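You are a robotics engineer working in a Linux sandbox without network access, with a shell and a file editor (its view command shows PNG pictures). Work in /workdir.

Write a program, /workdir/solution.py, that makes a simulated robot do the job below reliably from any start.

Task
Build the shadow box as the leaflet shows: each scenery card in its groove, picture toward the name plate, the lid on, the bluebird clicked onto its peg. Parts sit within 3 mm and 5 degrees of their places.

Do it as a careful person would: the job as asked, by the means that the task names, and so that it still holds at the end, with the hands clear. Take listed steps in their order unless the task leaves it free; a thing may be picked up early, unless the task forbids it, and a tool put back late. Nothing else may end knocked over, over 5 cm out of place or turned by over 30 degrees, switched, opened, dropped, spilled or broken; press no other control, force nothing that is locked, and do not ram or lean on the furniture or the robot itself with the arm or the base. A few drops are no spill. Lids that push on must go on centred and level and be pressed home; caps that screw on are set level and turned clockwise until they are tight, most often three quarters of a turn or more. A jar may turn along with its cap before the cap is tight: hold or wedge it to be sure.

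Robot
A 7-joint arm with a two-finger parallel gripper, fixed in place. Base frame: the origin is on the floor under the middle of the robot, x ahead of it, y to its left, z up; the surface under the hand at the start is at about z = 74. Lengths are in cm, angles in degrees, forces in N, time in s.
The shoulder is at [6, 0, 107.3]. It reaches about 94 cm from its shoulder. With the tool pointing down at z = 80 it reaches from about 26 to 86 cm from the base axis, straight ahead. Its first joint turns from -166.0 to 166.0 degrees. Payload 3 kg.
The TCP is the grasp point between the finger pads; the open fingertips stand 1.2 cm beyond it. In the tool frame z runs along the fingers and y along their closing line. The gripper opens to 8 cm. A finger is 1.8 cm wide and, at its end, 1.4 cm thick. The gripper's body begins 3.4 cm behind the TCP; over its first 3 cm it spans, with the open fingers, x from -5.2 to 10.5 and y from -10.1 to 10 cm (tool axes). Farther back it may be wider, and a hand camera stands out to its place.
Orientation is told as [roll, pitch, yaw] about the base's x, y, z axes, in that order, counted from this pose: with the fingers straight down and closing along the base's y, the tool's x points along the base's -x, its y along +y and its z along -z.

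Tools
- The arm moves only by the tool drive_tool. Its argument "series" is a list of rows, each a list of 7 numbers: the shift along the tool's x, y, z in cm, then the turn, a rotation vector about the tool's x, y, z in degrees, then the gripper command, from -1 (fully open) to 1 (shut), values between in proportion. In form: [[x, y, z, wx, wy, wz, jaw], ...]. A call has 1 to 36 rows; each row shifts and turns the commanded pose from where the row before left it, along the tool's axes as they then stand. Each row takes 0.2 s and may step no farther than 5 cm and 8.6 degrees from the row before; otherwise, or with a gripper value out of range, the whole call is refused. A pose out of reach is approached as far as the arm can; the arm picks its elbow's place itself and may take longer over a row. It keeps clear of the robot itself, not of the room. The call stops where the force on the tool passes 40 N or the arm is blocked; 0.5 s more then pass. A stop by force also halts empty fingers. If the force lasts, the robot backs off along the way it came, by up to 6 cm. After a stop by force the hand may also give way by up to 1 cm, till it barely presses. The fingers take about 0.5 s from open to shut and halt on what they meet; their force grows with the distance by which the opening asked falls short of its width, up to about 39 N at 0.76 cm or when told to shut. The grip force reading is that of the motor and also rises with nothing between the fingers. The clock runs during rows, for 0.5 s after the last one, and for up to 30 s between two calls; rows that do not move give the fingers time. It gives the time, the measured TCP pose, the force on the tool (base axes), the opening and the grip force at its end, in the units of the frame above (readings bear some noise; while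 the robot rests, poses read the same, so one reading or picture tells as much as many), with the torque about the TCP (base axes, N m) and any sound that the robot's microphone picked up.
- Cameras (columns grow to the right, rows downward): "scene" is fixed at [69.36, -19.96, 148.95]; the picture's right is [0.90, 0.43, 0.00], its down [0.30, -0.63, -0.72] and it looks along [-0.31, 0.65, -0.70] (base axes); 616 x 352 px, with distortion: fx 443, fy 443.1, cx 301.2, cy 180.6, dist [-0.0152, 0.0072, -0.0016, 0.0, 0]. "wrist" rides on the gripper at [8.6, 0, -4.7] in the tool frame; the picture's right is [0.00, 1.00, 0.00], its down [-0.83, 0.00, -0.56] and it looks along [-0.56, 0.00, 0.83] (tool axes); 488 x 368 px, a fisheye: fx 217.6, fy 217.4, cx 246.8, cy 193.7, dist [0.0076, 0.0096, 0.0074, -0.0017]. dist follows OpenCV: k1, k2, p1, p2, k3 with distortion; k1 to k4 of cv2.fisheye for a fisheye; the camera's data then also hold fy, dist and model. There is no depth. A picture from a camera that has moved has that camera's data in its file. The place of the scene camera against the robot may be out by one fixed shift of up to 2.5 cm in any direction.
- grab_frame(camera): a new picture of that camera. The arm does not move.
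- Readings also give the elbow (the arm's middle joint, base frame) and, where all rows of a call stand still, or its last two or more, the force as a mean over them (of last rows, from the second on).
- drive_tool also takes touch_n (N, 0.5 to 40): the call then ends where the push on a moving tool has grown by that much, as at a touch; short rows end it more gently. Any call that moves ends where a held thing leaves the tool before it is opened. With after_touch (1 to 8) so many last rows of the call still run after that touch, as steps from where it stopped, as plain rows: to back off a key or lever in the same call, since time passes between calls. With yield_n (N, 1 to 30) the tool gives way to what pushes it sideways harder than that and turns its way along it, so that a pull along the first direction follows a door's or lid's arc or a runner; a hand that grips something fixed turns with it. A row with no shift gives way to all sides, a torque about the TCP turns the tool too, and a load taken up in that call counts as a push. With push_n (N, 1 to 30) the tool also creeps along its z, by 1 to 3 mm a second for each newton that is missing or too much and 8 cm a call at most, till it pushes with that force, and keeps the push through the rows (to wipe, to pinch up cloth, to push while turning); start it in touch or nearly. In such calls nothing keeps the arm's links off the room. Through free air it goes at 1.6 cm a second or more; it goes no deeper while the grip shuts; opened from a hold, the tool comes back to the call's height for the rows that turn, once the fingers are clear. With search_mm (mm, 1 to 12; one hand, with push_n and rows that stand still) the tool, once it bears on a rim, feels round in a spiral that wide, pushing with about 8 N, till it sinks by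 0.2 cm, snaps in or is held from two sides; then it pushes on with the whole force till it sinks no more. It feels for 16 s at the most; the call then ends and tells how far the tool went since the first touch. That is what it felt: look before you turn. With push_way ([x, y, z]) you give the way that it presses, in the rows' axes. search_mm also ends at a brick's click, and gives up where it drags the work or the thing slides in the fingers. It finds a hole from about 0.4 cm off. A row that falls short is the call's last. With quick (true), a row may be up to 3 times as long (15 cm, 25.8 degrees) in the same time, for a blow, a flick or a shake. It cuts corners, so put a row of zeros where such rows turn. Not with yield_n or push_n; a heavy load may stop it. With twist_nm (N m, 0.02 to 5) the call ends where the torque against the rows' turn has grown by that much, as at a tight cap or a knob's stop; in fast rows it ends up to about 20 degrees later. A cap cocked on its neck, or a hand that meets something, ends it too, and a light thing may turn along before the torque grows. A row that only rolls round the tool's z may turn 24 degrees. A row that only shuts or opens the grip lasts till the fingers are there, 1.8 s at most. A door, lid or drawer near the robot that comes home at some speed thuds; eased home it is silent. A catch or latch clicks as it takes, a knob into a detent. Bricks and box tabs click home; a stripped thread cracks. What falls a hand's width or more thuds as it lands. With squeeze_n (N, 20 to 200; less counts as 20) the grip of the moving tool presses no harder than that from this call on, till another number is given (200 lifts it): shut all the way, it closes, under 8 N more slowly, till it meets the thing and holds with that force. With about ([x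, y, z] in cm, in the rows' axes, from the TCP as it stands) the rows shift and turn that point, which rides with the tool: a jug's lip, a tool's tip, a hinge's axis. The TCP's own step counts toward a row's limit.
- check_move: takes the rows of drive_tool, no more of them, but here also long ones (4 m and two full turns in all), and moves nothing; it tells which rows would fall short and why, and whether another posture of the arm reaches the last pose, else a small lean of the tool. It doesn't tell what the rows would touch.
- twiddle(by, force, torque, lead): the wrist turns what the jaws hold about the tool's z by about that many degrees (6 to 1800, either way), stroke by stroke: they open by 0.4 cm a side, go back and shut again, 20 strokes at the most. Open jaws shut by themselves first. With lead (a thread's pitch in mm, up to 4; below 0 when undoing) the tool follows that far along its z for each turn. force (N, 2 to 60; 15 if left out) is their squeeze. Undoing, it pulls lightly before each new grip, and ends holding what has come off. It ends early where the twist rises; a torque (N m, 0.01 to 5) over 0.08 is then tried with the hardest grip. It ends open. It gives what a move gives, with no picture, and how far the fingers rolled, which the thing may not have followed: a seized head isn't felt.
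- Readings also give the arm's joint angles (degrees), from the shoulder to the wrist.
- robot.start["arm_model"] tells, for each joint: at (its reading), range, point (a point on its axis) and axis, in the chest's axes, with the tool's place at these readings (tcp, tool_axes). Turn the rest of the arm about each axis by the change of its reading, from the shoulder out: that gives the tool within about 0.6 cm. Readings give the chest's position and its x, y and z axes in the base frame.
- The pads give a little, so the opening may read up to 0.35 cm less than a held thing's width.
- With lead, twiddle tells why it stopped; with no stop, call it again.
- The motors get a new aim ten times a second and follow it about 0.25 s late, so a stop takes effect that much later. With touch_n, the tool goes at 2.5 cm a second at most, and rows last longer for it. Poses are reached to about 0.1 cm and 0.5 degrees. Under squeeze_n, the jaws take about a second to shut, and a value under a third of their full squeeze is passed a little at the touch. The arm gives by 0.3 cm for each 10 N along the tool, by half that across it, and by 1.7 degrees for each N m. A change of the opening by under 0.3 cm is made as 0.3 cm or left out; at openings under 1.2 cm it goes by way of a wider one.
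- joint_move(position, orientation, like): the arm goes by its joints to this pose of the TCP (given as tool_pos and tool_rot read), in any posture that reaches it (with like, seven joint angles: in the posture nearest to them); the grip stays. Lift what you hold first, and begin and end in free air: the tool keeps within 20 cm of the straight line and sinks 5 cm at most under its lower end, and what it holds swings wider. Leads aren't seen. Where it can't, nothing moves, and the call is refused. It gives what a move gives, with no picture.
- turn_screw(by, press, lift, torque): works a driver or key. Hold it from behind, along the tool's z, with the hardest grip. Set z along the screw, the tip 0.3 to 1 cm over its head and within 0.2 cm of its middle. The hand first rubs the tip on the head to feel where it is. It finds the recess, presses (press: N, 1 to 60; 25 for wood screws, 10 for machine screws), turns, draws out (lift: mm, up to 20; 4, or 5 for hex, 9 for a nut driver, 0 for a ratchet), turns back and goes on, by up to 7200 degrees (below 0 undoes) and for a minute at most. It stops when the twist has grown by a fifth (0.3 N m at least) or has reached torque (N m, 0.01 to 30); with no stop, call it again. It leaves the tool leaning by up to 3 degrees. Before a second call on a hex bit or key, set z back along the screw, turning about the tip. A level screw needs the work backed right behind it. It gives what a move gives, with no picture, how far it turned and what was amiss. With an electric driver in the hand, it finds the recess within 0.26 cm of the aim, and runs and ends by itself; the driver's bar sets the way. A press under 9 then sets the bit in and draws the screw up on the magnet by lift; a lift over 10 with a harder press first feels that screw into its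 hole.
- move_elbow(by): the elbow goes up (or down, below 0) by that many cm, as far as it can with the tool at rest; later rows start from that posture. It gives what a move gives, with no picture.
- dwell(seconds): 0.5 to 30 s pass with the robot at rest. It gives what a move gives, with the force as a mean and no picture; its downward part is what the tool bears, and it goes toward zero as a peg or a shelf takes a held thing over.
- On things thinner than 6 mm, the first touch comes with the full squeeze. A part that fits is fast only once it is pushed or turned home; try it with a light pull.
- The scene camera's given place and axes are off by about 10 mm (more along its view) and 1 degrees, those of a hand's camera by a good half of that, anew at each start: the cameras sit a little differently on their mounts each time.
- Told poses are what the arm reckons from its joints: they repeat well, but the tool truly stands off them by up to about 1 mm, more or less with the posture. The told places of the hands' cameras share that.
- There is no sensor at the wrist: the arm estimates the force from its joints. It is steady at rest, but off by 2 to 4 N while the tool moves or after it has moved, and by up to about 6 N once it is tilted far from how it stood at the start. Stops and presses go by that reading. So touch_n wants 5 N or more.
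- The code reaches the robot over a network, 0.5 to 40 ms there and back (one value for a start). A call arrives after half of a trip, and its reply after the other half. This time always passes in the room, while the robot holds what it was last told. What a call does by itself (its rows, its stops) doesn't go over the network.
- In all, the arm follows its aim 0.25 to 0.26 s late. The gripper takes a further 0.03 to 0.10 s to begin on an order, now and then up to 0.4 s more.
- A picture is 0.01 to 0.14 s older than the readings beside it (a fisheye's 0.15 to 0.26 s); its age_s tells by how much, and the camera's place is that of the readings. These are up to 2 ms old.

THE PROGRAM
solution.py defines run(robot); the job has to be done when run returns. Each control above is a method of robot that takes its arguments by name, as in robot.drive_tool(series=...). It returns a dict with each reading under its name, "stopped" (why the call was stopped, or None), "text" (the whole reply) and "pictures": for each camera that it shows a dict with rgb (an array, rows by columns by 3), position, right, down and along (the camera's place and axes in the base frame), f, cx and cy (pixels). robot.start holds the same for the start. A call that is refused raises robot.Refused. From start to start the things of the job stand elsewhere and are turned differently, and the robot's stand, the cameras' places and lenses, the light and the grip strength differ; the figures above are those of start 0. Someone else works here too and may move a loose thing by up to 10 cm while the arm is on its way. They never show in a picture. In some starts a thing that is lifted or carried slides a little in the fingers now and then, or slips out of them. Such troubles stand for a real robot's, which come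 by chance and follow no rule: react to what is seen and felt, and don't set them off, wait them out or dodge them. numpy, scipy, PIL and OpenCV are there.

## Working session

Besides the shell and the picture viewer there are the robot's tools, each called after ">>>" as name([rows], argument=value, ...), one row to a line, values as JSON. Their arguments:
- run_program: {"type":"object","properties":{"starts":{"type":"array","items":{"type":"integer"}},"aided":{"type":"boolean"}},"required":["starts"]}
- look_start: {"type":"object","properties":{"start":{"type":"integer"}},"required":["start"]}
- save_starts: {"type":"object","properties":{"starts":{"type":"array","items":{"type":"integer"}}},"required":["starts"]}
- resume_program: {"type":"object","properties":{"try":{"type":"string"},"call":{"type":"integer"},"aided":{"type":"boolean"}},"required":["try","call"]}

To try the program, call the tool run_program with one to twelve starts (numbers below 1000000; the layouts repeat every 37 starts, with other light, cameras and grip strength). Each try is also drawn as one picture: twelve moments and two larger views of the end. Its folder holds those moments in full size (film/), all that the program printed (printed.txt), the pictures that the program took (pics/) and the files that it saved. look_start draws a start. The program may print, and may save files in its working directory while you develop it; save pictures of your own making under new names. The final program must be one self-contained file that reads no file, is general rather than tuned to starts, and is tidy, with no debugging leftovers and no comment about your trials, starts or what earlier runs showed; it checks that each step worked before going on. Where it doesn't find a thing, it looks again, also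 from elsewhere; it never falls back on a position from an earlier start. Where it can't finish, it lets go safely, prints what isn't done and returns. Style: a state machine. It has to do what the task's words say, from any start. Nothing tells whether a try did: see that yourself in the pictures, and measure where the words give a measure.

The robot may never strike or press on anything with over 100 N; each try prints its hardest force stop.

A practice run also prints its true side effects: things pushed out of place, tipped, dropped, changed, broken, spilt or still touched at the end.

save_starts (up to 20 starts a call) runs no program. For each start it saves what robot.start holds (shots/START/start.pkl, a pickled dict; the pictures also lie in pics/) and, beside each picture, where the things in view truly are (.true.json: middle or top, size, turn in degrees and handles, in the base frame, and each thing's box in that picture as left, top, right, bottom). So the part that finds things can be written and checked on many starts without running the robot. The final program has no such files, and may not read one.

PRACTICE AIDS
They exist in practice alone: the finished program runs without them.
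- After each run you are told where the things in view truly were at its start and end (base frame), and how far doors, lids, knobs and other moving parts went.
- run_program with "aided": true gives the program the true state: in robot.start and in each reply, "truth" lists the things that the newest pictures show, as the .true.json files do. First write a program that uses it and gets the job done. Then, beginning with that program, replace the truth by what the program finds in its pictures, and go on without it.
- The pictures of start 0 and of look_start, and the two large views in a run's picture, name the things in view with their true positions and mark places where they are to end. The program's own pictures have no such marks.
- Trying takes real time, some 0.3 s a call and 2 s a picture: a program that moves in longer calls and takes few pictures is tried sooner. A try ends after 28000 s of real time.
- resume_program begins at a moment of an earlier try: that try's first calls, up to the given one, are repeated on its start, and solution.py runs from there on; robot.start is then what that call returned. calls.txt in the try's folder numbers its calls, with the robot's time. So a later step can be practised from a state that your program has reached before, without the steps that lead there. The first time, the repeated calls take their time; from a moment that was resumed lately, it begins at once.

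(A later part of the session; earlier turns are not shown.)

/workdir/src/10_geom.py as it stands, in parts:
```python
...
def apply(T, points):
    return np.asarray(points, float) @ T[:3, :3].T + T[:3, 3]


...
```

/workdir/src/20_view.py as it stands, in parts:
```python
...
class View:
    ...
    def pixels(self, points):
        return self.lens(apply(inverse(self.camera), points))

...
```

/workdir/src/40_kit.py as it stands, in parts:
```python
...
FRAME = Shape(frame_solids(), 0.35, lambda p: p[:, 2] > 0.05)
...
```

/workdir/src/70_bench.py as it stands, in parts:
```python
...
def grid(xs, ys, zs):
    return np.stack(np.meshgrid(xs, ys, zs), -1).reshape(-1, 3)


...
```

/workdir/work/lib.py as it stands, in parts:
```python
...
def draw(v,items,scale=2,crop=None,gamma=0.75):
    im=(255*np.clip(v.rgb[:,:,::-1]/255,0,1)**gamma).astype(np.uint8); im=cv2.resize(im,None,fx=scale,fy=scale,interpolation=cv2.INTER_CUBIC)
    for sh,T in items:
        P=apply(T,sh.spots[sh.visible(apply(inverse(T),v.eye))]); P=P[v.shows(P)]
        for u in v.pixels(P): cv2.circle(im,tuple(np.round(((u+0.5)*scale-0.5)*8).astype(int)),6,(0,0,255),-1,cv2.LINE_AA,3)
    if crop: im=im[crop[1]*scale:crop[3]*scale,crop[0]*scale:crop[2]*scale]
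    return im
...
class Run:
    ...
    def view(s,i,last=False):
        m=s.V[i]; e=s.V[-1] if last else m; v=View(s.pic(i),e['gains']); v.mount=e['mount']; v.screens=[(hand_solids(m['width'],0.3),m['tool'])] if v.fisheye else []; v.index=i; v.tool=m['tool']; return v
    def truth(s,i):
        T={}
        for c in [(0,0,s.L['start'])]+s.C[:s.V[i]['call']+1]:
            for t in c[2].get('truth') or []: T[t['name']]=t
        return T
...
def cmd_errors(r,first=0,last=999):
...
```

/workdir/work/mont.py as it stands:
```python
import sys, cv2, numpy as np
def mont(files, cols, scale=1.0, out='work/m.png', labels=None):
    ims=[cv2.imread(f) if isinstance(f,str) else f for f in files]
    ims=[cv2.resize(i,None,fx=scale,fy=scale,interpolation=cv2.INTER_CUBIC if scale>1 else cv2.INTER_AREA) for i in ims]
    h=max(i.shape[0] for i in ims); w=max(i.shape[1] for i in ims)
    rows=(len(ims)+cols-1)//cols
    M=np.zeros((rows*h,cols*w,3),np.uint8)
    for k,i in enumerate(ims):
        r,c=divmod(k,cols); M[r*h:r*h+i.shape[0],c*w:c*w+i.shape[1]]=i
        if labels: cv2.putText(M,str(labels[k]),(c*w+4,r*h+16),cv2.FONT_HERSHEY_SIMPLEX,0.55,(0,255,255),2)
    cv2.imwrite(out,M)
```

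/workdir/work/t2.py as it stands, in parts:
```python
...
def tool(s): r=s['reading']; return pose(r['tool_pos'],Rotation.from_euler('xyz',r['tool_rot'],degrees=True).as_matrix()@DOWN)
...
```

```bash
cd /workdir/work; grep -E "held|hover| in " ../runs/010_start35/printed.txt | cut -c1-170 | grep -v fit; python3 -c "
from lib import *
r=Run('010_start35'); cmd_errors(r,104)
r=Run('010_start13'); cmd_errors(r,20)
for n in (31,32): print(r.C[n][2]['text'])
for i in (10,11,12,13): print(i,r.truth(i)['shadow box project board']['centre'],r.truth(i)['blue scenery card'])
r=Run('010_start35'); ims=[]
for i in (42,43):
    v=r.view(i); T=v.tool@r.V[43]['load'][0]
    im=draw(v,[(FRAME,r.V[43]['frame'])],5,None,0.8)
    for P in grid((-6.5,6.5),(-.1,.1),(0,10)):
        u=v.pixels(apply(T,P)); cv2.circle(im,tuple(np.round((u+.5)*5-.5).astype(int)),2,(0,255,0),-1)
    ims.append(im[70*5:260*5,190*5:300*5])
mont(ims,8,1,'a.png')
"
```

```text
   held [-0.09  0.05 -0.06  0.11  0.19 -0.29] 0.8608585445135262
   hover [ 0.03 -0.08 10.97 -0.2  -0.09 -0.14]
   in [-0.01  0.04  9.09 -0.19 -0.01 -0.16]
   held [-0.09  0.02 -0.04 -0.07  0.19 -0.17] 0.8897778745410598
   hover [ 0.06  0.03 10.91  0.17  0.09  0.25]
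   in [-0.03  0.04  9.12  0.13  0.09  0.26]
   held [-0.05  0.01 -0.08 -0.1   0.1  -0.15] 0.8924416816752809
   hover [ 0.03 -0.   10.91 -0.29  0.    0.11]
   in [ 0.01  0.02  9.15 -0.2  -0.    0.12]
   held [-0.06  0.02 -0.1  -0.06  0.1  -0.15] 0.8996282527881041
   hover [ 0.05  0.08 10.94  0.05 -0.24  0.16]
   in [-0.01  0.04  9.13  0.04 -0.2   0.15]
   held [-0.06  0.01  0.01 -0.08  0.14 -0.17] 0.8782473313396468
   hover [-0.05 -0.04 10.84 -0.    0.06  0.14]
#116 174s feel<slot_card 9r {'touch_n': 6.0} p[41.12, 30.97, 96.1] r[-0.1, 0.2, 135.2] F[-2.5, -0.3, 1.0] w0.14 q7 -93.3 stopped in row 8: the force on the tool changed b
  File "solution.py", line 1377, in run
  File "solution.py", line 1322, in run
  File "solution.py", line 1318, in run
  File "solution.py", line 1147, in slot_card
105 take<pick_card         move [-0.19 -2.56  3.97  0.14 -0.03 -0.36] err [ 0.09 -0.14  0.3  -0.3   0.1  -0.13] [ 57.3  -1.7  10.9 155.5   0.7  26.3 -67.5]
106 feel<take<pick_card    move [0.09 0.03 2.98 0.   0.   0.  ] err [ 0.17 -0.08  0.26 -0.3   0.1  -0.13] [ 56.8   3.7  10.6 155.7  -1.9  20.9 -65.9]
107 grip<take<pick_card    move [0. 0. 0. 0. 0. 0.] err [ 0.16 -0.08  0.25 -0.3   0.1  -0.13] [ 56.9   3.7  10.6 155.7  -1.8  21.  -65.9]
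109 lift<pick_card         move [ 0.    0.01 -2.    0.    0.    0.  ] err [ 0.12 -0.12  0.27 -0.3   0.1  -0.13] [ 56.8   0.   11.2 155.7   0.   24.6 -67.2]
110 lift<pick_card         move [  0.02   0.04 -12.7    0.     0.     0.  ] err [ 0.14 -0.04  0.18 -0.1   0.   -0.03] [ 57.4 -19.5  10.7 151.5   4.8  47.8 -70.7]
112 slot_card              move [14.52 -9.59  0.06  0.04  0.06  0.16] err [ 0.2  -0.14  0.18 -0.04  0.14  0.11] [ 47.1  -7.9  -0.7 140.2  -0.3  47.6 -88. ]
114 slot_card              move [ 3.99  0.    2.23 -0.    0.07 -0.43] err [ 0.12 -0.08  0.26 -0.04  0.07  0.04] [ 44.8  -5.5  -3.3 141.4  -0.7  44.  -93.2]
116 feel<slot_card         move [ 0.22 -0.25  1.19 -0.04  0.07  0.04] err [0. 0. 0. 0. 0. 0.] [ 44.7  -4.3  -3.2 141.6  -0.7  42.5 -93.3]
21 pick_card              move [ -9.08   2.71  18.45  -5.24  33.19 121.89] err [ 0.03  0.02 -0.    0.11 -0.04 -0.07] [65.1 47.4  9.8 74.4 26.8 48.3 99.2]
23 pick_card              move [-0.54  3.92  0.92 -0.01 -0.02  0.14] err [ 0.04  0.02  0.06  0.12 -0.02 -0.21] [ 65.3  57.6   8.8  57.9  24.6  54.8 101.1]
25 take<pick_card         move [-2.06  1.89  3.37 -2.73 -0.05 -1.24] err [ 0.04 -0.02  0.    0.04 -0.02 -0.19] [65.6 64.2  8.6 52.2 23.9 51.4 99.4]
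26 feel<take<pick_card    move [-1.48  0.08  2.65  0.    0.    0.  ] err [ 0.1   0.02  0.03  0.09 -0.02 -0.28] [65.9 68.7  8.7 48.2 23.7 50.9 98.9]
27 grip<take<pick_card    move [0. 0. 0. 0. 0. 0.] err [ 0.1   0.01  0.03  0.34 -0.02 -0.19] [65.9 69.   8.7 47.7 23.6 51.5 99.1]
29 lift<pick_card         move [ 1.   -0.01 -1.73  0.    0.    0.  ] err [ 0.01 -0.11  0.09  0.64 -0.02 -0.19] [65.7 66.2  8.7 49.9 23.6 52.2 99.5]
30 lift<pick_card         move [  6.31  -0.13 -10.96   0.     0.     0.  ] err [ 0.11  0.02  0.08  0.09 -0.02 -0.28] [ 65.5  54.3   8.2  53.4  22.6  59.2 104. ]
32 regrip_card            move [ -46.39    0.95  -26.75   69.27    4.54 -118.06] err [  0.05   0.14  -0.04 -59.71  -3.65 101.04] [ 26.8  67.    4.   24.6  22.5 103.8  56.1]
33 regrip_card            move [ -5.83  -0.15  10.13  22.19   0.28 -37.13] err [  5.79   0.16 -10.22 -80.57  -4.09 138.43] [ 26.8  66.    4.   26.5  22.3 103.2  55.4]
time_s: 68.8
tool_pos: [66.78, 43.08, 99.26]
tool_rot: [3.1, 30.0, -23.9]
contact_force: [-0.9, 1.6, 1.0]
moment: [-0.25, -0.14, 0.19]
width: 0.21
grasp_force: 28.5
joint angles: [26.8, 67.0, 4.0, 24.6, 22.5, 103.8, 56.1]
elbow: [34.59, 15.08, 112.1]
out of reach, approached as far as the arm can: row 21 (row 21: the arm is stretched; short by 0.0 cm and 7.0 degrees)
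joints allow a turn about the tool's z of: [60.0, -270.0]
chest position: [-0.03, -0.0, 107.3]
chest axes: [[1.0, 0.0, 0.0], [0.0, 1.0, 0.0], [0.0, 0.0, 1.0]]
time_s: 69.5
tool_pos: [66.75, 43.06, 99.26]
tool_rot: [3.2, 30.0, -23.4]
contact_force: [-1.4, 1.4, 0.6]
moment: [0.04, -0.17, 0.16]
width: 0.21
grasp_force: 28.9
joint angles: [26.8, 66.0, 4.0, 26.5, 22.3, 103.2, 55.4]
elbow: [34.51, 14.99, 112.7]
out of reach, approached as far as the arm can: row 1 (row 1: the arm is stretched; short by 0.0 cm and 7.0 degrees)
joints allow a turn about the tool's z of: [60.0, -270.0]
chest position: [-0.03, -0.0, 107.3]
chest axes: [[1.0, 0.0, 0.0], [0.0, 1.0, 0.0], [0.0, 0.0, 1.0]]
10 [43.2, 52.7, 75.2] {'name': 'blue scenery card', 'centre': [26.0, 84.4, 79.9], 'size': [13.0, 0.2, 10.0], 'yaw': -45.0, 'tilt': 0, 'foot_top_z': [74.9, 84.9]}
11 [43.2, 52.7, 75.2] {'name': 'blue scenery card', 'centre': [26.0, 84.4, 79.9], 'size': [13.0, 0.2, 10.0], 'yaw': -45.0, 'tilt': 0, 'foot_top_z': [74.9, 84.9]}
12 [43.2, 52.7, 75.2] {'name': 'blue scenery card', 'centre': [25.9, 84.3, 79.9], 'size': [13.0, 0.2, 10.0], 'yaw': -45.0, 'tilt': 2, 'foot_top_z': [74.9, 84.9]}
13 [43.5, 52.0, 75.2] {'name': 'blue scenery card', 'centre': [25.6, 83.4, 94.1], 'size': [13.0, 0.2, 10.0], 'yaw': -45.0, 'tilt': 6, 'foot_top_z': [88.5, 99.6]}
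```

View /workdir/work/a.png

```text
read_image /workdir/work/a.png failed: ret.returncode=1, ret.stderr=b'convert: the picture is 4400x950 pixels; each side may be at most 4096\n'
```

```bash
cd /workdir; wc -l src/* work/*.py; ls runs
```

```text
    74 src/10_geom.py
    98 src/20_view.py
   121 src/30_shape.py
   134 src/40_kit.py
   201 src/50_match.py
   139 src/60_arm.py
   228 src/70_bench.py
   327 src/80_job.py
    32 work/arm_dev.py
    41 work/base_dev.py
     5 work/cams.py
    62 work/dev_tail.py
    31 work/ex1.py
    36 work/ex2.py
    22 work/ex3.py
    56 work/fitdev.py
    42 work/lib.py
    31 work/m_frame.py
    20 work/m_lid.py
    13 work/m_noise.py
    11 work/mont.py
     6 work/names.py
    79 work/old20.py
   101 work/old30.py
    12 work/r2.py
     5 work/r3.py
    17 work/rect.py
     4 work/t1.py
    24 work/t2.py
     7 work/t3.py
    24 work/t4.py
    14 work/t5.py
    10 work/t6.py
    21 work/t7.py
     8 work/t_board.py
    14 work/tab.py
  2070 total
003_start15
004_start35
005_start15
006_start35
007_start9
008_start35
009_start13
009_start35
010_start13
010_start35
```

```bash
cd /workdir; cat src/10_geom* src/20_view* src/30_shape* src/40_kit*
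```

```text
from collections import Counter, namedtuple

import cv2
import numpy as np
from scipy.optimize import least_squares, linear_sum_assignment
from scipy.spatial.transform import Rotation

# ---------------------------------------------------------------- geometry (cm, degrees)

DOWN = np.diag([-1.0, 1.0, -1.0])  # the tool's axes at roll = pitch = yaw = 0


def rotation(vector):
    return Rotation.from_rotvec(np.asarray(vector, float), degrees=True).as_matrix()


def rotation_vector(matrix):
    return Rotation.from_matrix(matrix).as_rotvec(degrees=True)


def pose(place=(0, 0, 0), axes=np.eye(3)):
    out = np.eye(4)
    out[:3, :3], out[:3, 3] = axes, place
    return out


def shift(x=0.0, y=0.0, z=0.0):
    return pose((x, y, z))


def turn(x=0.0, y=0.0, z=0.0):
    return pose(axes=rotation((x, y, z)))


def flat(x, y, z, yaw):
    return shift(x, y, z) @ turn(z=yaw)


def nudge(six):
    return pose(six[:3], rotation(six[3:]))


def inverse(T):
    return pose(-T[:3, :3].T @ T[:3, 3], T[:3, :3].T)


def apply(T, points):
    return np.asarray(points, float) @ T[:3, :3].T + T[:3, 3]


def difference(A, B):
    """Pose B seen from pose A, as a shift and a rotation vector."""
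    D = inverse(A) @ B
    return np.r_[D[:3, 3], rotation_vector(D[:3, :3])]


def yaw_of(T):
    return np.degrees(np.arctan2(T[1, 0], T[0, 0]))


def lean_of(T):
    return np.degrees(np.arccos(np.clip(T[2, 2], -1, 1)))


def wrap(angle):
    return (angle + 180) % 360 - 180


def norm(v):
    return float(np.linalg.norm(v))


FLIP = pose(axes=DOWN)


# ---------------------------------------------------------------- cameras


class View:
    """One picture, with its lens and the told pose of its camera."""

    def __init__(self, picture, gains=1.0):
        axes = np.array([picture["right"], picture["down"], picture["along"]], float).T
        self.told = pose(picture["position"], Rotation.from_matrix(axes).as_matrix())
        self.focal = np.array([picture["f"], picture.get("fy", picture["f"])], float)
        self.centre = np.array([picture["cx"], picture["cy"]], float)
        self.dist = np.array(picture.get("dist", np.zeros(5)), float)
        self.fisheye = picture.get("model") == "fisheye"
        self.rgb = np.asarray(picture["rgb"])[:, :, :3].astype(np.float32) * np.float32(gains)
        self.mount = np.eye(4)  # the true camera as seen from the told one
        self.screens = []  # (solids, pose) of what rides with the camera and hides things

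    @property
    def camera(self):
        return self.told @ self.mount

    def lens(self, local):
        """Pixels of points given in the camera's axes."""
        x, y, z = local[..., 0], local[..., 1], local[..., 2]
        k = self.dist
        if self.fisheye:
            r = np.maximum(np.hypot(x, y), 1e-9)
            t = np.minimum(np.arctan2(r, z), 1.5)
            s = t * t
            scale = t * (1 + s * (k[0] + s * (k[1] + s * (k[2] + s * k[3])))) / r
            a, b = x * scale, y * scale
        else:
            z = np.maximum(z, 1e-3)
            x, y = np.clip(x / z, -3, 3), np.clip(y / z, -3, 3)
            s = x * x + y * y
            scale = 1 + s * (k[0] + s * (k[1] + s * k[4]))
            a = x * scale + 2 * k[2] * x * y + k[3] * (s + 2 * x * x)
            b = y * scale + k[2] * (s + 2 * y * y) + 2 * k[3] * x * y
        return np.stack([a, b], -1) * self.focal + self.centre

    @property
    def eye(self):
        return self.camera[:3, 3]

    def pixels(self, points):
        return self.lens(apply(inverse(self.camera), points))

    def rays(self, pixels):
        """Unit directions, in the base frame, of the rays through these pixels."""
        pixels = np.asarray(pixels, float)
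        aim = (pixels - self.centre) / self.focal
        guess = aim.copy()
        for _ in range(8):
            if self.fisheye:
                t = np.maximum(np.linalg.norm(guess, axis=-1, keepdims=True), 1e-9)
                local = np.concatenate([guess / t * np.sin(t), np.cos(t)], -1)
            else:
                local = np.concatenate([guess, np.ones_like(guess[..., :1])], -1)
            guess = guess + aim - (self.lens(local) - self.centre) / self.focal
        local /= np.linalg.norm(local, axis=-1, keepdims=True)
        return local @ self.camera[:3, :3].T

    def on_level(self, pixels, z):
        rays, eye = self.rays(pixels), self.eye
        return eye + rays * ((z - eye[2]) / np.minimum(rays[..., 2], -1e-3))[..., None]

    def shows(self, points, screens=()):
        """Which of the points lie in the picture with nothing known in front of them."""
        local = apply(inverse(self.camera), points.reshape(-1, 3))
        u, v = self.lens(local).T
        rows, columns = self.rgb.shape[:2]
        ok = (u > 3) & (u < columns - 4) & (v > 3) & (v < rows - 4)
        ok &= local[:, 2] > 0.47 * np.linalg.norm(local, axis=1)
        for solids, place in [*self.screens, *screens]:
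            back = inverse(place)
            ok[ok] = ~hidden(solids, apply(back, self.eye), apply(back, points.reshape(-1, 3)[ok]))
        return ok.reshape(points.shape[:-1])

    def sample(self, pixels, image=None):
        image = self.rgb if image is None else image
        spots = np.asarray(pixels, np.float32).reshape(-1, 2)
        count = len(spots)
        spots = np.pad(spots, ((0, 512 - count % 512), (0, 0))).reshape(-1, 512, 2)
        values = cv2.remap(image, spots, None, cv2.INTER_LINEAR, borderMode=cv2.BORDER_REPLICATE)
        return values.reshape(-1, *image.shape[2:])[:count].reshape(*np.shape(pixels)[:-1], *image.shape[2:])



def tint(rgb):
    """Colour as two log ratios and a lightly weighted brightness, so that shade counts little."""
    r, g, b = np.moveaxis(np.log(np.asarray(rgb, np.float32) + 12), -1, 0)
    return np.stack([r - g, b - g, 0.1 * (r + g + b)], -1)


def unlikeness(rgb, colour):
    return np.linalg.norm(tint(rgb) - tint(colour), axis=-1)


# ---------------------------------------------------------------- shapes


class Solid:
    """A convex prism: a polygon drawn out along one axis."""

    def __init__(self, polygon, axis, low, high, colour=(0, 0, 0)):
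        polygon = np.asarray(polygon, float)
        n = len(polygon)
        self.colour = colour
        self.corners = np.vstack([np.insert(polygon, axis, level, axis=1) for level in (low, high)])
        step = np.roll(polygon, -1, 0) - polygon
        outward = np.c_[step[:, 1], -step[:, 0]] / np.linalg.norm(step, axis=1)[:, None]
        outward *= np.sign(np.sum(outward * (polygon - polygon.mean(0)), 1))[:, None]
        self.normals = np.vstack([np.insert(outward, axis, 0, axis=1), -np.eye(3)[axis], np.eye(3)[axis]])
        self.offsets = np.r_[np.sum(outward * polygon, 1), -low, high]
        i, j = np.arange(n), (np.arange(n) + 1) % n
        self.edges = np.r_[np.c_[i, j], np.c_[i + n, j + n], np.c_[j, j + n]]
        self.faces = np.r_[np.c_[i, 0 * i + n], np.c_[i, 0 * i + n + 1], np.c_[i, j]]
        self.colours = np.tile(np.array(colour, float), (n + 2, 1))

    def coat(self, direction, colour):
        """Gives the face that looks in this direction a colour of its own."""
        self.colours[self.normals @ direction > 0.99] = colour
        return self

    def span(self, eye, offsets):
        """Where the lines eye + t * offsets enter and leave the solid, and the face of entry."""
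        slope = self.normals @ offsets.T
        slope[np.abs(slope) < 1e-9] = 1e-9
        t = (self.offsets - self.normals @ eye)[:, None] / slope
        entries = np.where(slope < 0, t, -np.inf)
        return entries.max(0), np.where(slope > 0, t, np.inf).min(0), entries.argmax(0)


def box(x, y, z, colour=(0, 0, 0)):
    x, y, z = sorted(x), sorted(y), sorted(z)
    return Solid([(x[0], y[0]), (x[1], y[0]), (x[1], y[1]), (x[0], y[1])], 2, z[0], z[1], colour)


def cylinder(radius, low, high, colour, sides):
    angles = np.linspace(0, 2 * np.pi, sides, endpoint=False)
    return Solid(radius * np.c_[np.cos(angles), np.sin(angles)], 2, low, high, colour)


def hidden(solids, eye, points, slack=0.03):
    """Which of the points lie behind or in one of the solids, seen from the eye."""
    offsets = points - eye
    length = np.linalg.norm(offsets, axis=-1)
    out = np.zeros(length.shape, bool)
    for solid in solids:
        enter, leave, _ = solid.span(eye, offsets)
        out |= (np.minimum(leave, 1) - np.maximum(enter, 0)) * length > slack
    return out


def gap(first, first_place, second, second_place):
    """How far apart two sets of boxes are at the least (below zero where they overlap)."""
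    least = np.inf
    for a in first:
        a_corners, a_normals = apply(first_place, a.corners), a.normals @ first_place[:3, :3].T
        for b in second:
            b_corners, b_normals = apply(second_place, b.corners), b.normals @ second_place[:3, :3].T
            axes = np.vstack([a_normals, -b_normals, np.cross(a_normals[:, None], b_normals).reshape(-1, 3)])
            lengths = np.linalg.norm(axes, axis=1)
            axes = (axes[lengths > 0.01] / lengths[lengths > 0.01, None]).T
            least = min(least, np.max((b_corners @ axes).min(0) - (a_corners @ axes).max(0)))
    return least


def paint(solids, eye, rays, up):
    """The colour that each ray should meet (NaN where it misses), lit from above."""
    depth, colours = np.full(len(rays), np.inf), np.full((len(rays), 3), np.nan)
    for solid in solids:
        enter, leave, face = solid.span(eye, rays)
        hit = (enter > 0) & (enter < leave) & (enter < depth - 1e-6)
        lit = solid.colours * (0.65 + 0.35 * (solid.normals @ up))[:, None]
        depth[hit], colours[hit] = enter[hit], lit[face[hit]]
    return colours


class Shape:
    """A thing made of solids, with spots along its edges to be matched in pictures."""

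    def __init__(self, solids, spacing, keep=None):
        self.solids = solids
        self.cover = []  # solids that ride with the thing and only hide parts of it
        starts = np.vstack([s.corners[s.edges[:, 0]] for s in solids])
        steps = np.vstack([s.corners[s.edges[:, 1]] for s in solids]) - starts
        sides = np.vstack([s.normals[s.faces] for s in solids])
        lengths = np.linalg.norm(steps, axis=1)
        counts = np.maximum(1, np.round(lengths / spacing)).astype(int)
        edge = np.repeat(np.arange(len(starts)), counts)
        along = np.concatenate([(np.arange(n) + 0.5) / n for n in counts])
        self.spots = starts[edge] + steps[edge] * along[:, None]
        self.tangents = (steps / lengths[:, None])[edge]
        self.sides = sides[edge]
        self.sharp = np.sum(self.sides[:, 0] * self.sides[:, 1], 1) < 0.85
        self.usable = np.ones(len(edge), bool) if keep is None else keep(self.spots)
        owner = np.repeat(np.arange(len(solids)), [len(s.edges) for s in solids])[edge]
        self.usable &= ~self.seams(owner)

    def seams(self, owner):
        """Spots where two solids of one colour join flush, so that no edge shows."""
        out = np.zeros(len(owner), bool)
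        colours = np.array([str(s.colour) for s in self.solids])[owner]
        for index, solid in enumerate(self.solids):
            level = self.spots @ solid.normals.T - solid.offsets
            flush = (np.abs(level) < 1e-3) & (np.max(self.sides @ solid.normals.T, 1) > 0.999)
            beyond = self.spots + 0.02 * self.sides.sum(1)
            near = (level.max(1) < 1e-3) & (np.sum(beyond @ solid.normals.T - solid.offsets > 0, 1) <= 1)
            out |= near & flush.any(1) & (owner != index) & (colours == str(solid.colour))
        return out

    def visible(self, eye):
        """Indices of the spots that show as edges from the eye (in the shape's axes)."""
        facing = np.einsum("nij,nj->ni", self.sides, eye - self.spots) > 0
        index = np.flatnonzero(self.usable & facing.any(1) & (self.sharp | ~facing.all(1)))
        return index[~hidden(self.solids + self.cover, eye, self.spots[index])]


# ---------------------------------------------------------------- the kit and the hand

# The leaflet's order, from the back groove to the one at the name plate.
CARDS = ("blue", "purple", "teal", "green", "brown", "yellow", "red")
CARD_COLOURS = {
    "blue": (70, 125, 175), "purple": (105, 60, 145), "teal": (20, 110, 110), "green": (70, 130, 35),
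    "brown": (110, 60, 35), "yellow": (200, 165, 35), "red": (160, 35, 35),
}
CARD_BACK = (150, 138, 122)
MAT, TABLE, WOOD, WALNUT = (100, 112, 120), (220, 192, 135), (195, 160, 105), (115, 78, 58)
CREAM, BRASS, SHADOW = (205, 200, 180), (205, 185, 100), (48, 38, 24)
BIRD_BLUE, BIRD_WING, BIRD_BREAST = (70, 120, 185), (50, 78, 145), (215, 115, 50)

BOARD_LENGTH, BOARD_WIDTH, BOARD_THICKNESS = 84.0, 31.0, 0.9
TABLE_LEVEL = 74.0
STANDS = [(-34.5, y) for y in (10.5, 3.5, -3.5)] + [(-18.5, y) for y in (10.5, 3.5, -3.5, -10.5)]
CARD_WIDTH, CARD_HEIGHT, CARD_THICKNESS = 13.0, 10.0, 0.2
FRAME_HEIGHT, FRAME_FLOOR = 11.7, 1.55
GROOVES = 2.4 * (3 - np.arange(7))
LID_SKIRT, LID_TOP, LID_BLOCK, LID_PEG = 0.8, 1.2, 3.4, 4.4
BIRD_HEIGHT, BIRD_THICKNESS, BIRD_TIPS = 3.65, 1.4, 3.0


def board_solids():
    """Origin in the middle of the top; the card stands are at the -x end."""
    x, y = BOARD_LENGTH / 2, BOARD_WIDTH / 2
    solids = [box((-x, x), (-y, y), (-BOARD_THICKNESS, 0), MAT)]
    for x, y in STANDS:
        solids += [box((x - 4.55, x + 4.55), (y + s * 0.15, y + s * 1.22), (0, 1.6), WOOD) for s in (-1, 1)]
    return solids


def card_solid(colour, y=0.0, z=0.0):
    """Origin in the middle of the lower edge; the picture faces -y."""
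    x, half = CARD_WIDTH / 2, CARD_THICKNESS / 2
    return box((-x, x), (y - half, y + half), (z, z + CARD_HEIGHT), CARD_COLOURS[colour]).coat((0, 1, 0), CARD_BACK)


def frame_solids():
    """Origin in the middle of the foot; the name plate is at -y."""
    top, floor, end = FRAME_HEIGHT, FRAME_FLOOR, 8.6
    solids = [
        box((-6.65, 6.65), (-end, end), (0, floor), (150, 145, 130)),
        box((-6.0, 6.0), (-10.4, -end), (0, 1.2), WALNUT),
        box((-3.8, 3.8), (-10.15, -8.9), (0.1, 1.22), BRASS),
    ]

    def flank(groove, side):
        return [(groove + side * 0.44, top), (groove + side * 0.15, top - 0.44), (groove + side * 0.15, floor)]

    fronts = [flank(g, 1) for g in GROOVES] + [[(-end, top), (-end, floor)]]
    backs = [[(end, top), (end, floor)]] + [flank(g, -1) for g in GROOVES]
    for s in (-1, 1):
        solids.append(box((s * 6.65, s * 7.6), (-end, end), (0, top), CREAM).coat((-s, 0, 0), SHADOW))
        for front, back in zip(fronts, backs):
            rib = Solid(front + back[::-1], 0, *sorted((s * 5.96, s * 6.65)), WOOD)
            rib.colours[(np.abs(rib.normals[:, 1]) > 0.99) & (rib.offsets < end - 0.1)] = SHADOW
            solids.append(rib)
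    return solids


def lid_solids():
    """Origin in the middle of the skirt's lower rim; the middle bar runs along y."""
    z = (LID_SKIRT, LID_TOP)
    solids = [
        box((-0.9, 0.9), (-7.82, 7.82), z, WALNUT),
        box((-1.1, 1.1), (-2.4, 2.4), (LID_TOP, LID_BLOCK), WOOD),
        cylinder(0.27, LID_BLOCK, LID_PEG - 0.05, WOOD, 12),
    ]
    for s in (-1, 1):
        solids += [
            box((s * 6.22, s * 8.2), (-9.2, 9.2), z, WALNUT),
            box((-6.22, 6.22), (s * 7.82, s * 9.2), z, WALNUT),
            box((s * 7.8, s * 8.2), (-9.2, 9.2), (0, LID_SKIRT), WALNUT),
            box((-7.8, 7.8), (s * 8.8, s * 9.2), (0, LID_SKIRT), WALNUT),
        ]
    return solids


BIRD_OUTLINE = [
    [(-2.48, 2.93), (-2.42, 3.22), (-2.25, 3.33), (-2.02, 3.25), (-1.15, 2.74), (-1.45, 2.33), (-2.3, 2.73)],
    [(-1.45, 2.33), (-1.15, 2.74), (0.2, 2.76), (1.7, 2.58), (1.58, 2.24), (1.4, 1.83), (1.15, 1.48),
     (0.8, 1.22), (-0.4, 1.2), (-0.8, 1.4), (-1.1, 1.68)],
    [(0.2, 2.76), (0.65, 3.43), (0.95, 3.65), (1.3, 3.69), (1.55, 3.58), (1.85, 3.25), (1.85, 2.8), (1.7, 2.58)],
    [(1.85, 3.25), (2.4, 3.0), (1.85, 2.8)],
]
BIRD_PATCHES = [
    (BIRD_WING, [(-1.38, 2.38), (-1.08, 2.7), (0.2, 2.74), (0.55, 2.55), (-0.55, 2.04), (-1.05, 2.08)]),
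    (BIRD_BREAST, [(0.2, 1.85), (0.38, 2.3), (0.75, 2.55), (1.2, 2.57), (1.58, 2.32), (1.39, 1.84),
                   (1.14, 1.49), (0.79, 1.23), (0.45, 1.22), (0.26, 1.5)]),
]


def bird_solids():
    """Origin at the mouth of the socket; the beak points along x."""
    half = BIRD_THICKNESS / 2
    solids = [cylinder(1.1, 0, 1.2, WOOD, 24)]
    solids += [Solid(outline, 1, -half, half, BIRD_BLUE) for outline in BIRD_OUTLINE]
    for colour, outline in BIRD_PATCHES:
        solids += [Solid(outline, 1, *sorted((s * (half - 0.002), s * (half + 0.002))), colour) for s in (-1, 1)]
    return solids


def hand_solids(width, margin=0.0):
    """The fingers at this opening, the gripper's body and what stands out from it, in tool axes."""
    m, half = margin, width / 2
    solids = [box((-2.4 - m, 2.4 + m), (-10.2 - m, 10.2 + m), (-12, -3.4 + m))]
    solids.append(box((-5.2 - m, -2.4), (-2.6 - m, 2.6 + m), (-12, -4.45 + m)))
    for s in (-1, 1):
        solids.append(box((-0.9 - m, 0.9 + m), (s * (half - m / 2), s * (half + 1.4 + m)), (-1.1 - m, 1.2 + m)))
        solids.append(box((-1.1 - m, 1.1 + m), (s * (half + 0.6), s * (half + 2.7 + m)), (-3.4, -0.9 + m)))
    return solids


CAMERA_PLACE = np.array([8.56, 0.0, -4.77])
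SIGHT_LINE = rotation((0, -20, 0))[:, 2]  # a direction well inside the wrist picture
WRIST_SOLIDS = [box((2.4, 10.5), (-2.8, 2.8), (-12, -5.8)), box((2.4, 12.2), (-2.8, 2.8), (-12, -7.5)),
                box((-5.5, 5.5), (-5.5, 5.5), (-28, -10.5))]

# Coarse stand-ins, for keeping clear of things.
FRAME_BULK = [box((-7.6, 7.6), (-8.6, 8.6), (0, FRAME_HEIGHT)), box((-6, 6), (-10.4, -8.6), (0, 1.3))]
LID_BULK = [box((-8.2, 8.2), (-9.2, 9.2), (0, LID_TOP)), box((-1.1, 1.1), (-2.4, 2.4), (0, LID_PEG))]
BIRD_BULK = [box((-2.5, 2.4), (-1.1, 1.1), (0, BIRD_HEIGHT))]
STAND_BULK = [box((x - 4.55, x + 4.55), (y - 1.22, y + 1.22), (0, 1.6)) for x, y in STANDS]

BOARD = Shape(board_solids(), 0.8, lambda p: (np.abs(p[:, 2]) < 0.01) | (p[:, 2] > 1.5))
FRAME = Shape(frame_solids(), 0.35, lambda p: p[:, 2] > 0.05)
ROUGH_FRAME = Shape(FRAME.solids, 1.0, lambda p: p[:, 2] > 0.05)
LID = Shape(lid_solids(), 0.3, lambda p: p[:, 2] > LID_TOP - 0.2)
BIRD = Shape(bird_solids(), 0.15)
ROUGH_BIRD = Shape(BIRD.solids, 0.4)
CARD_SHAPES = {c: Shape([card_solid(c)], 0.2, lambda p: p[:, 2] > 2.0) for c in CARDS}
HELD_CARD_SHAPES = {c: Shape([card_solid(c)], 0.2, lambda p: np.abs(p[:, 0]) > 2) for c in CARDS}
```

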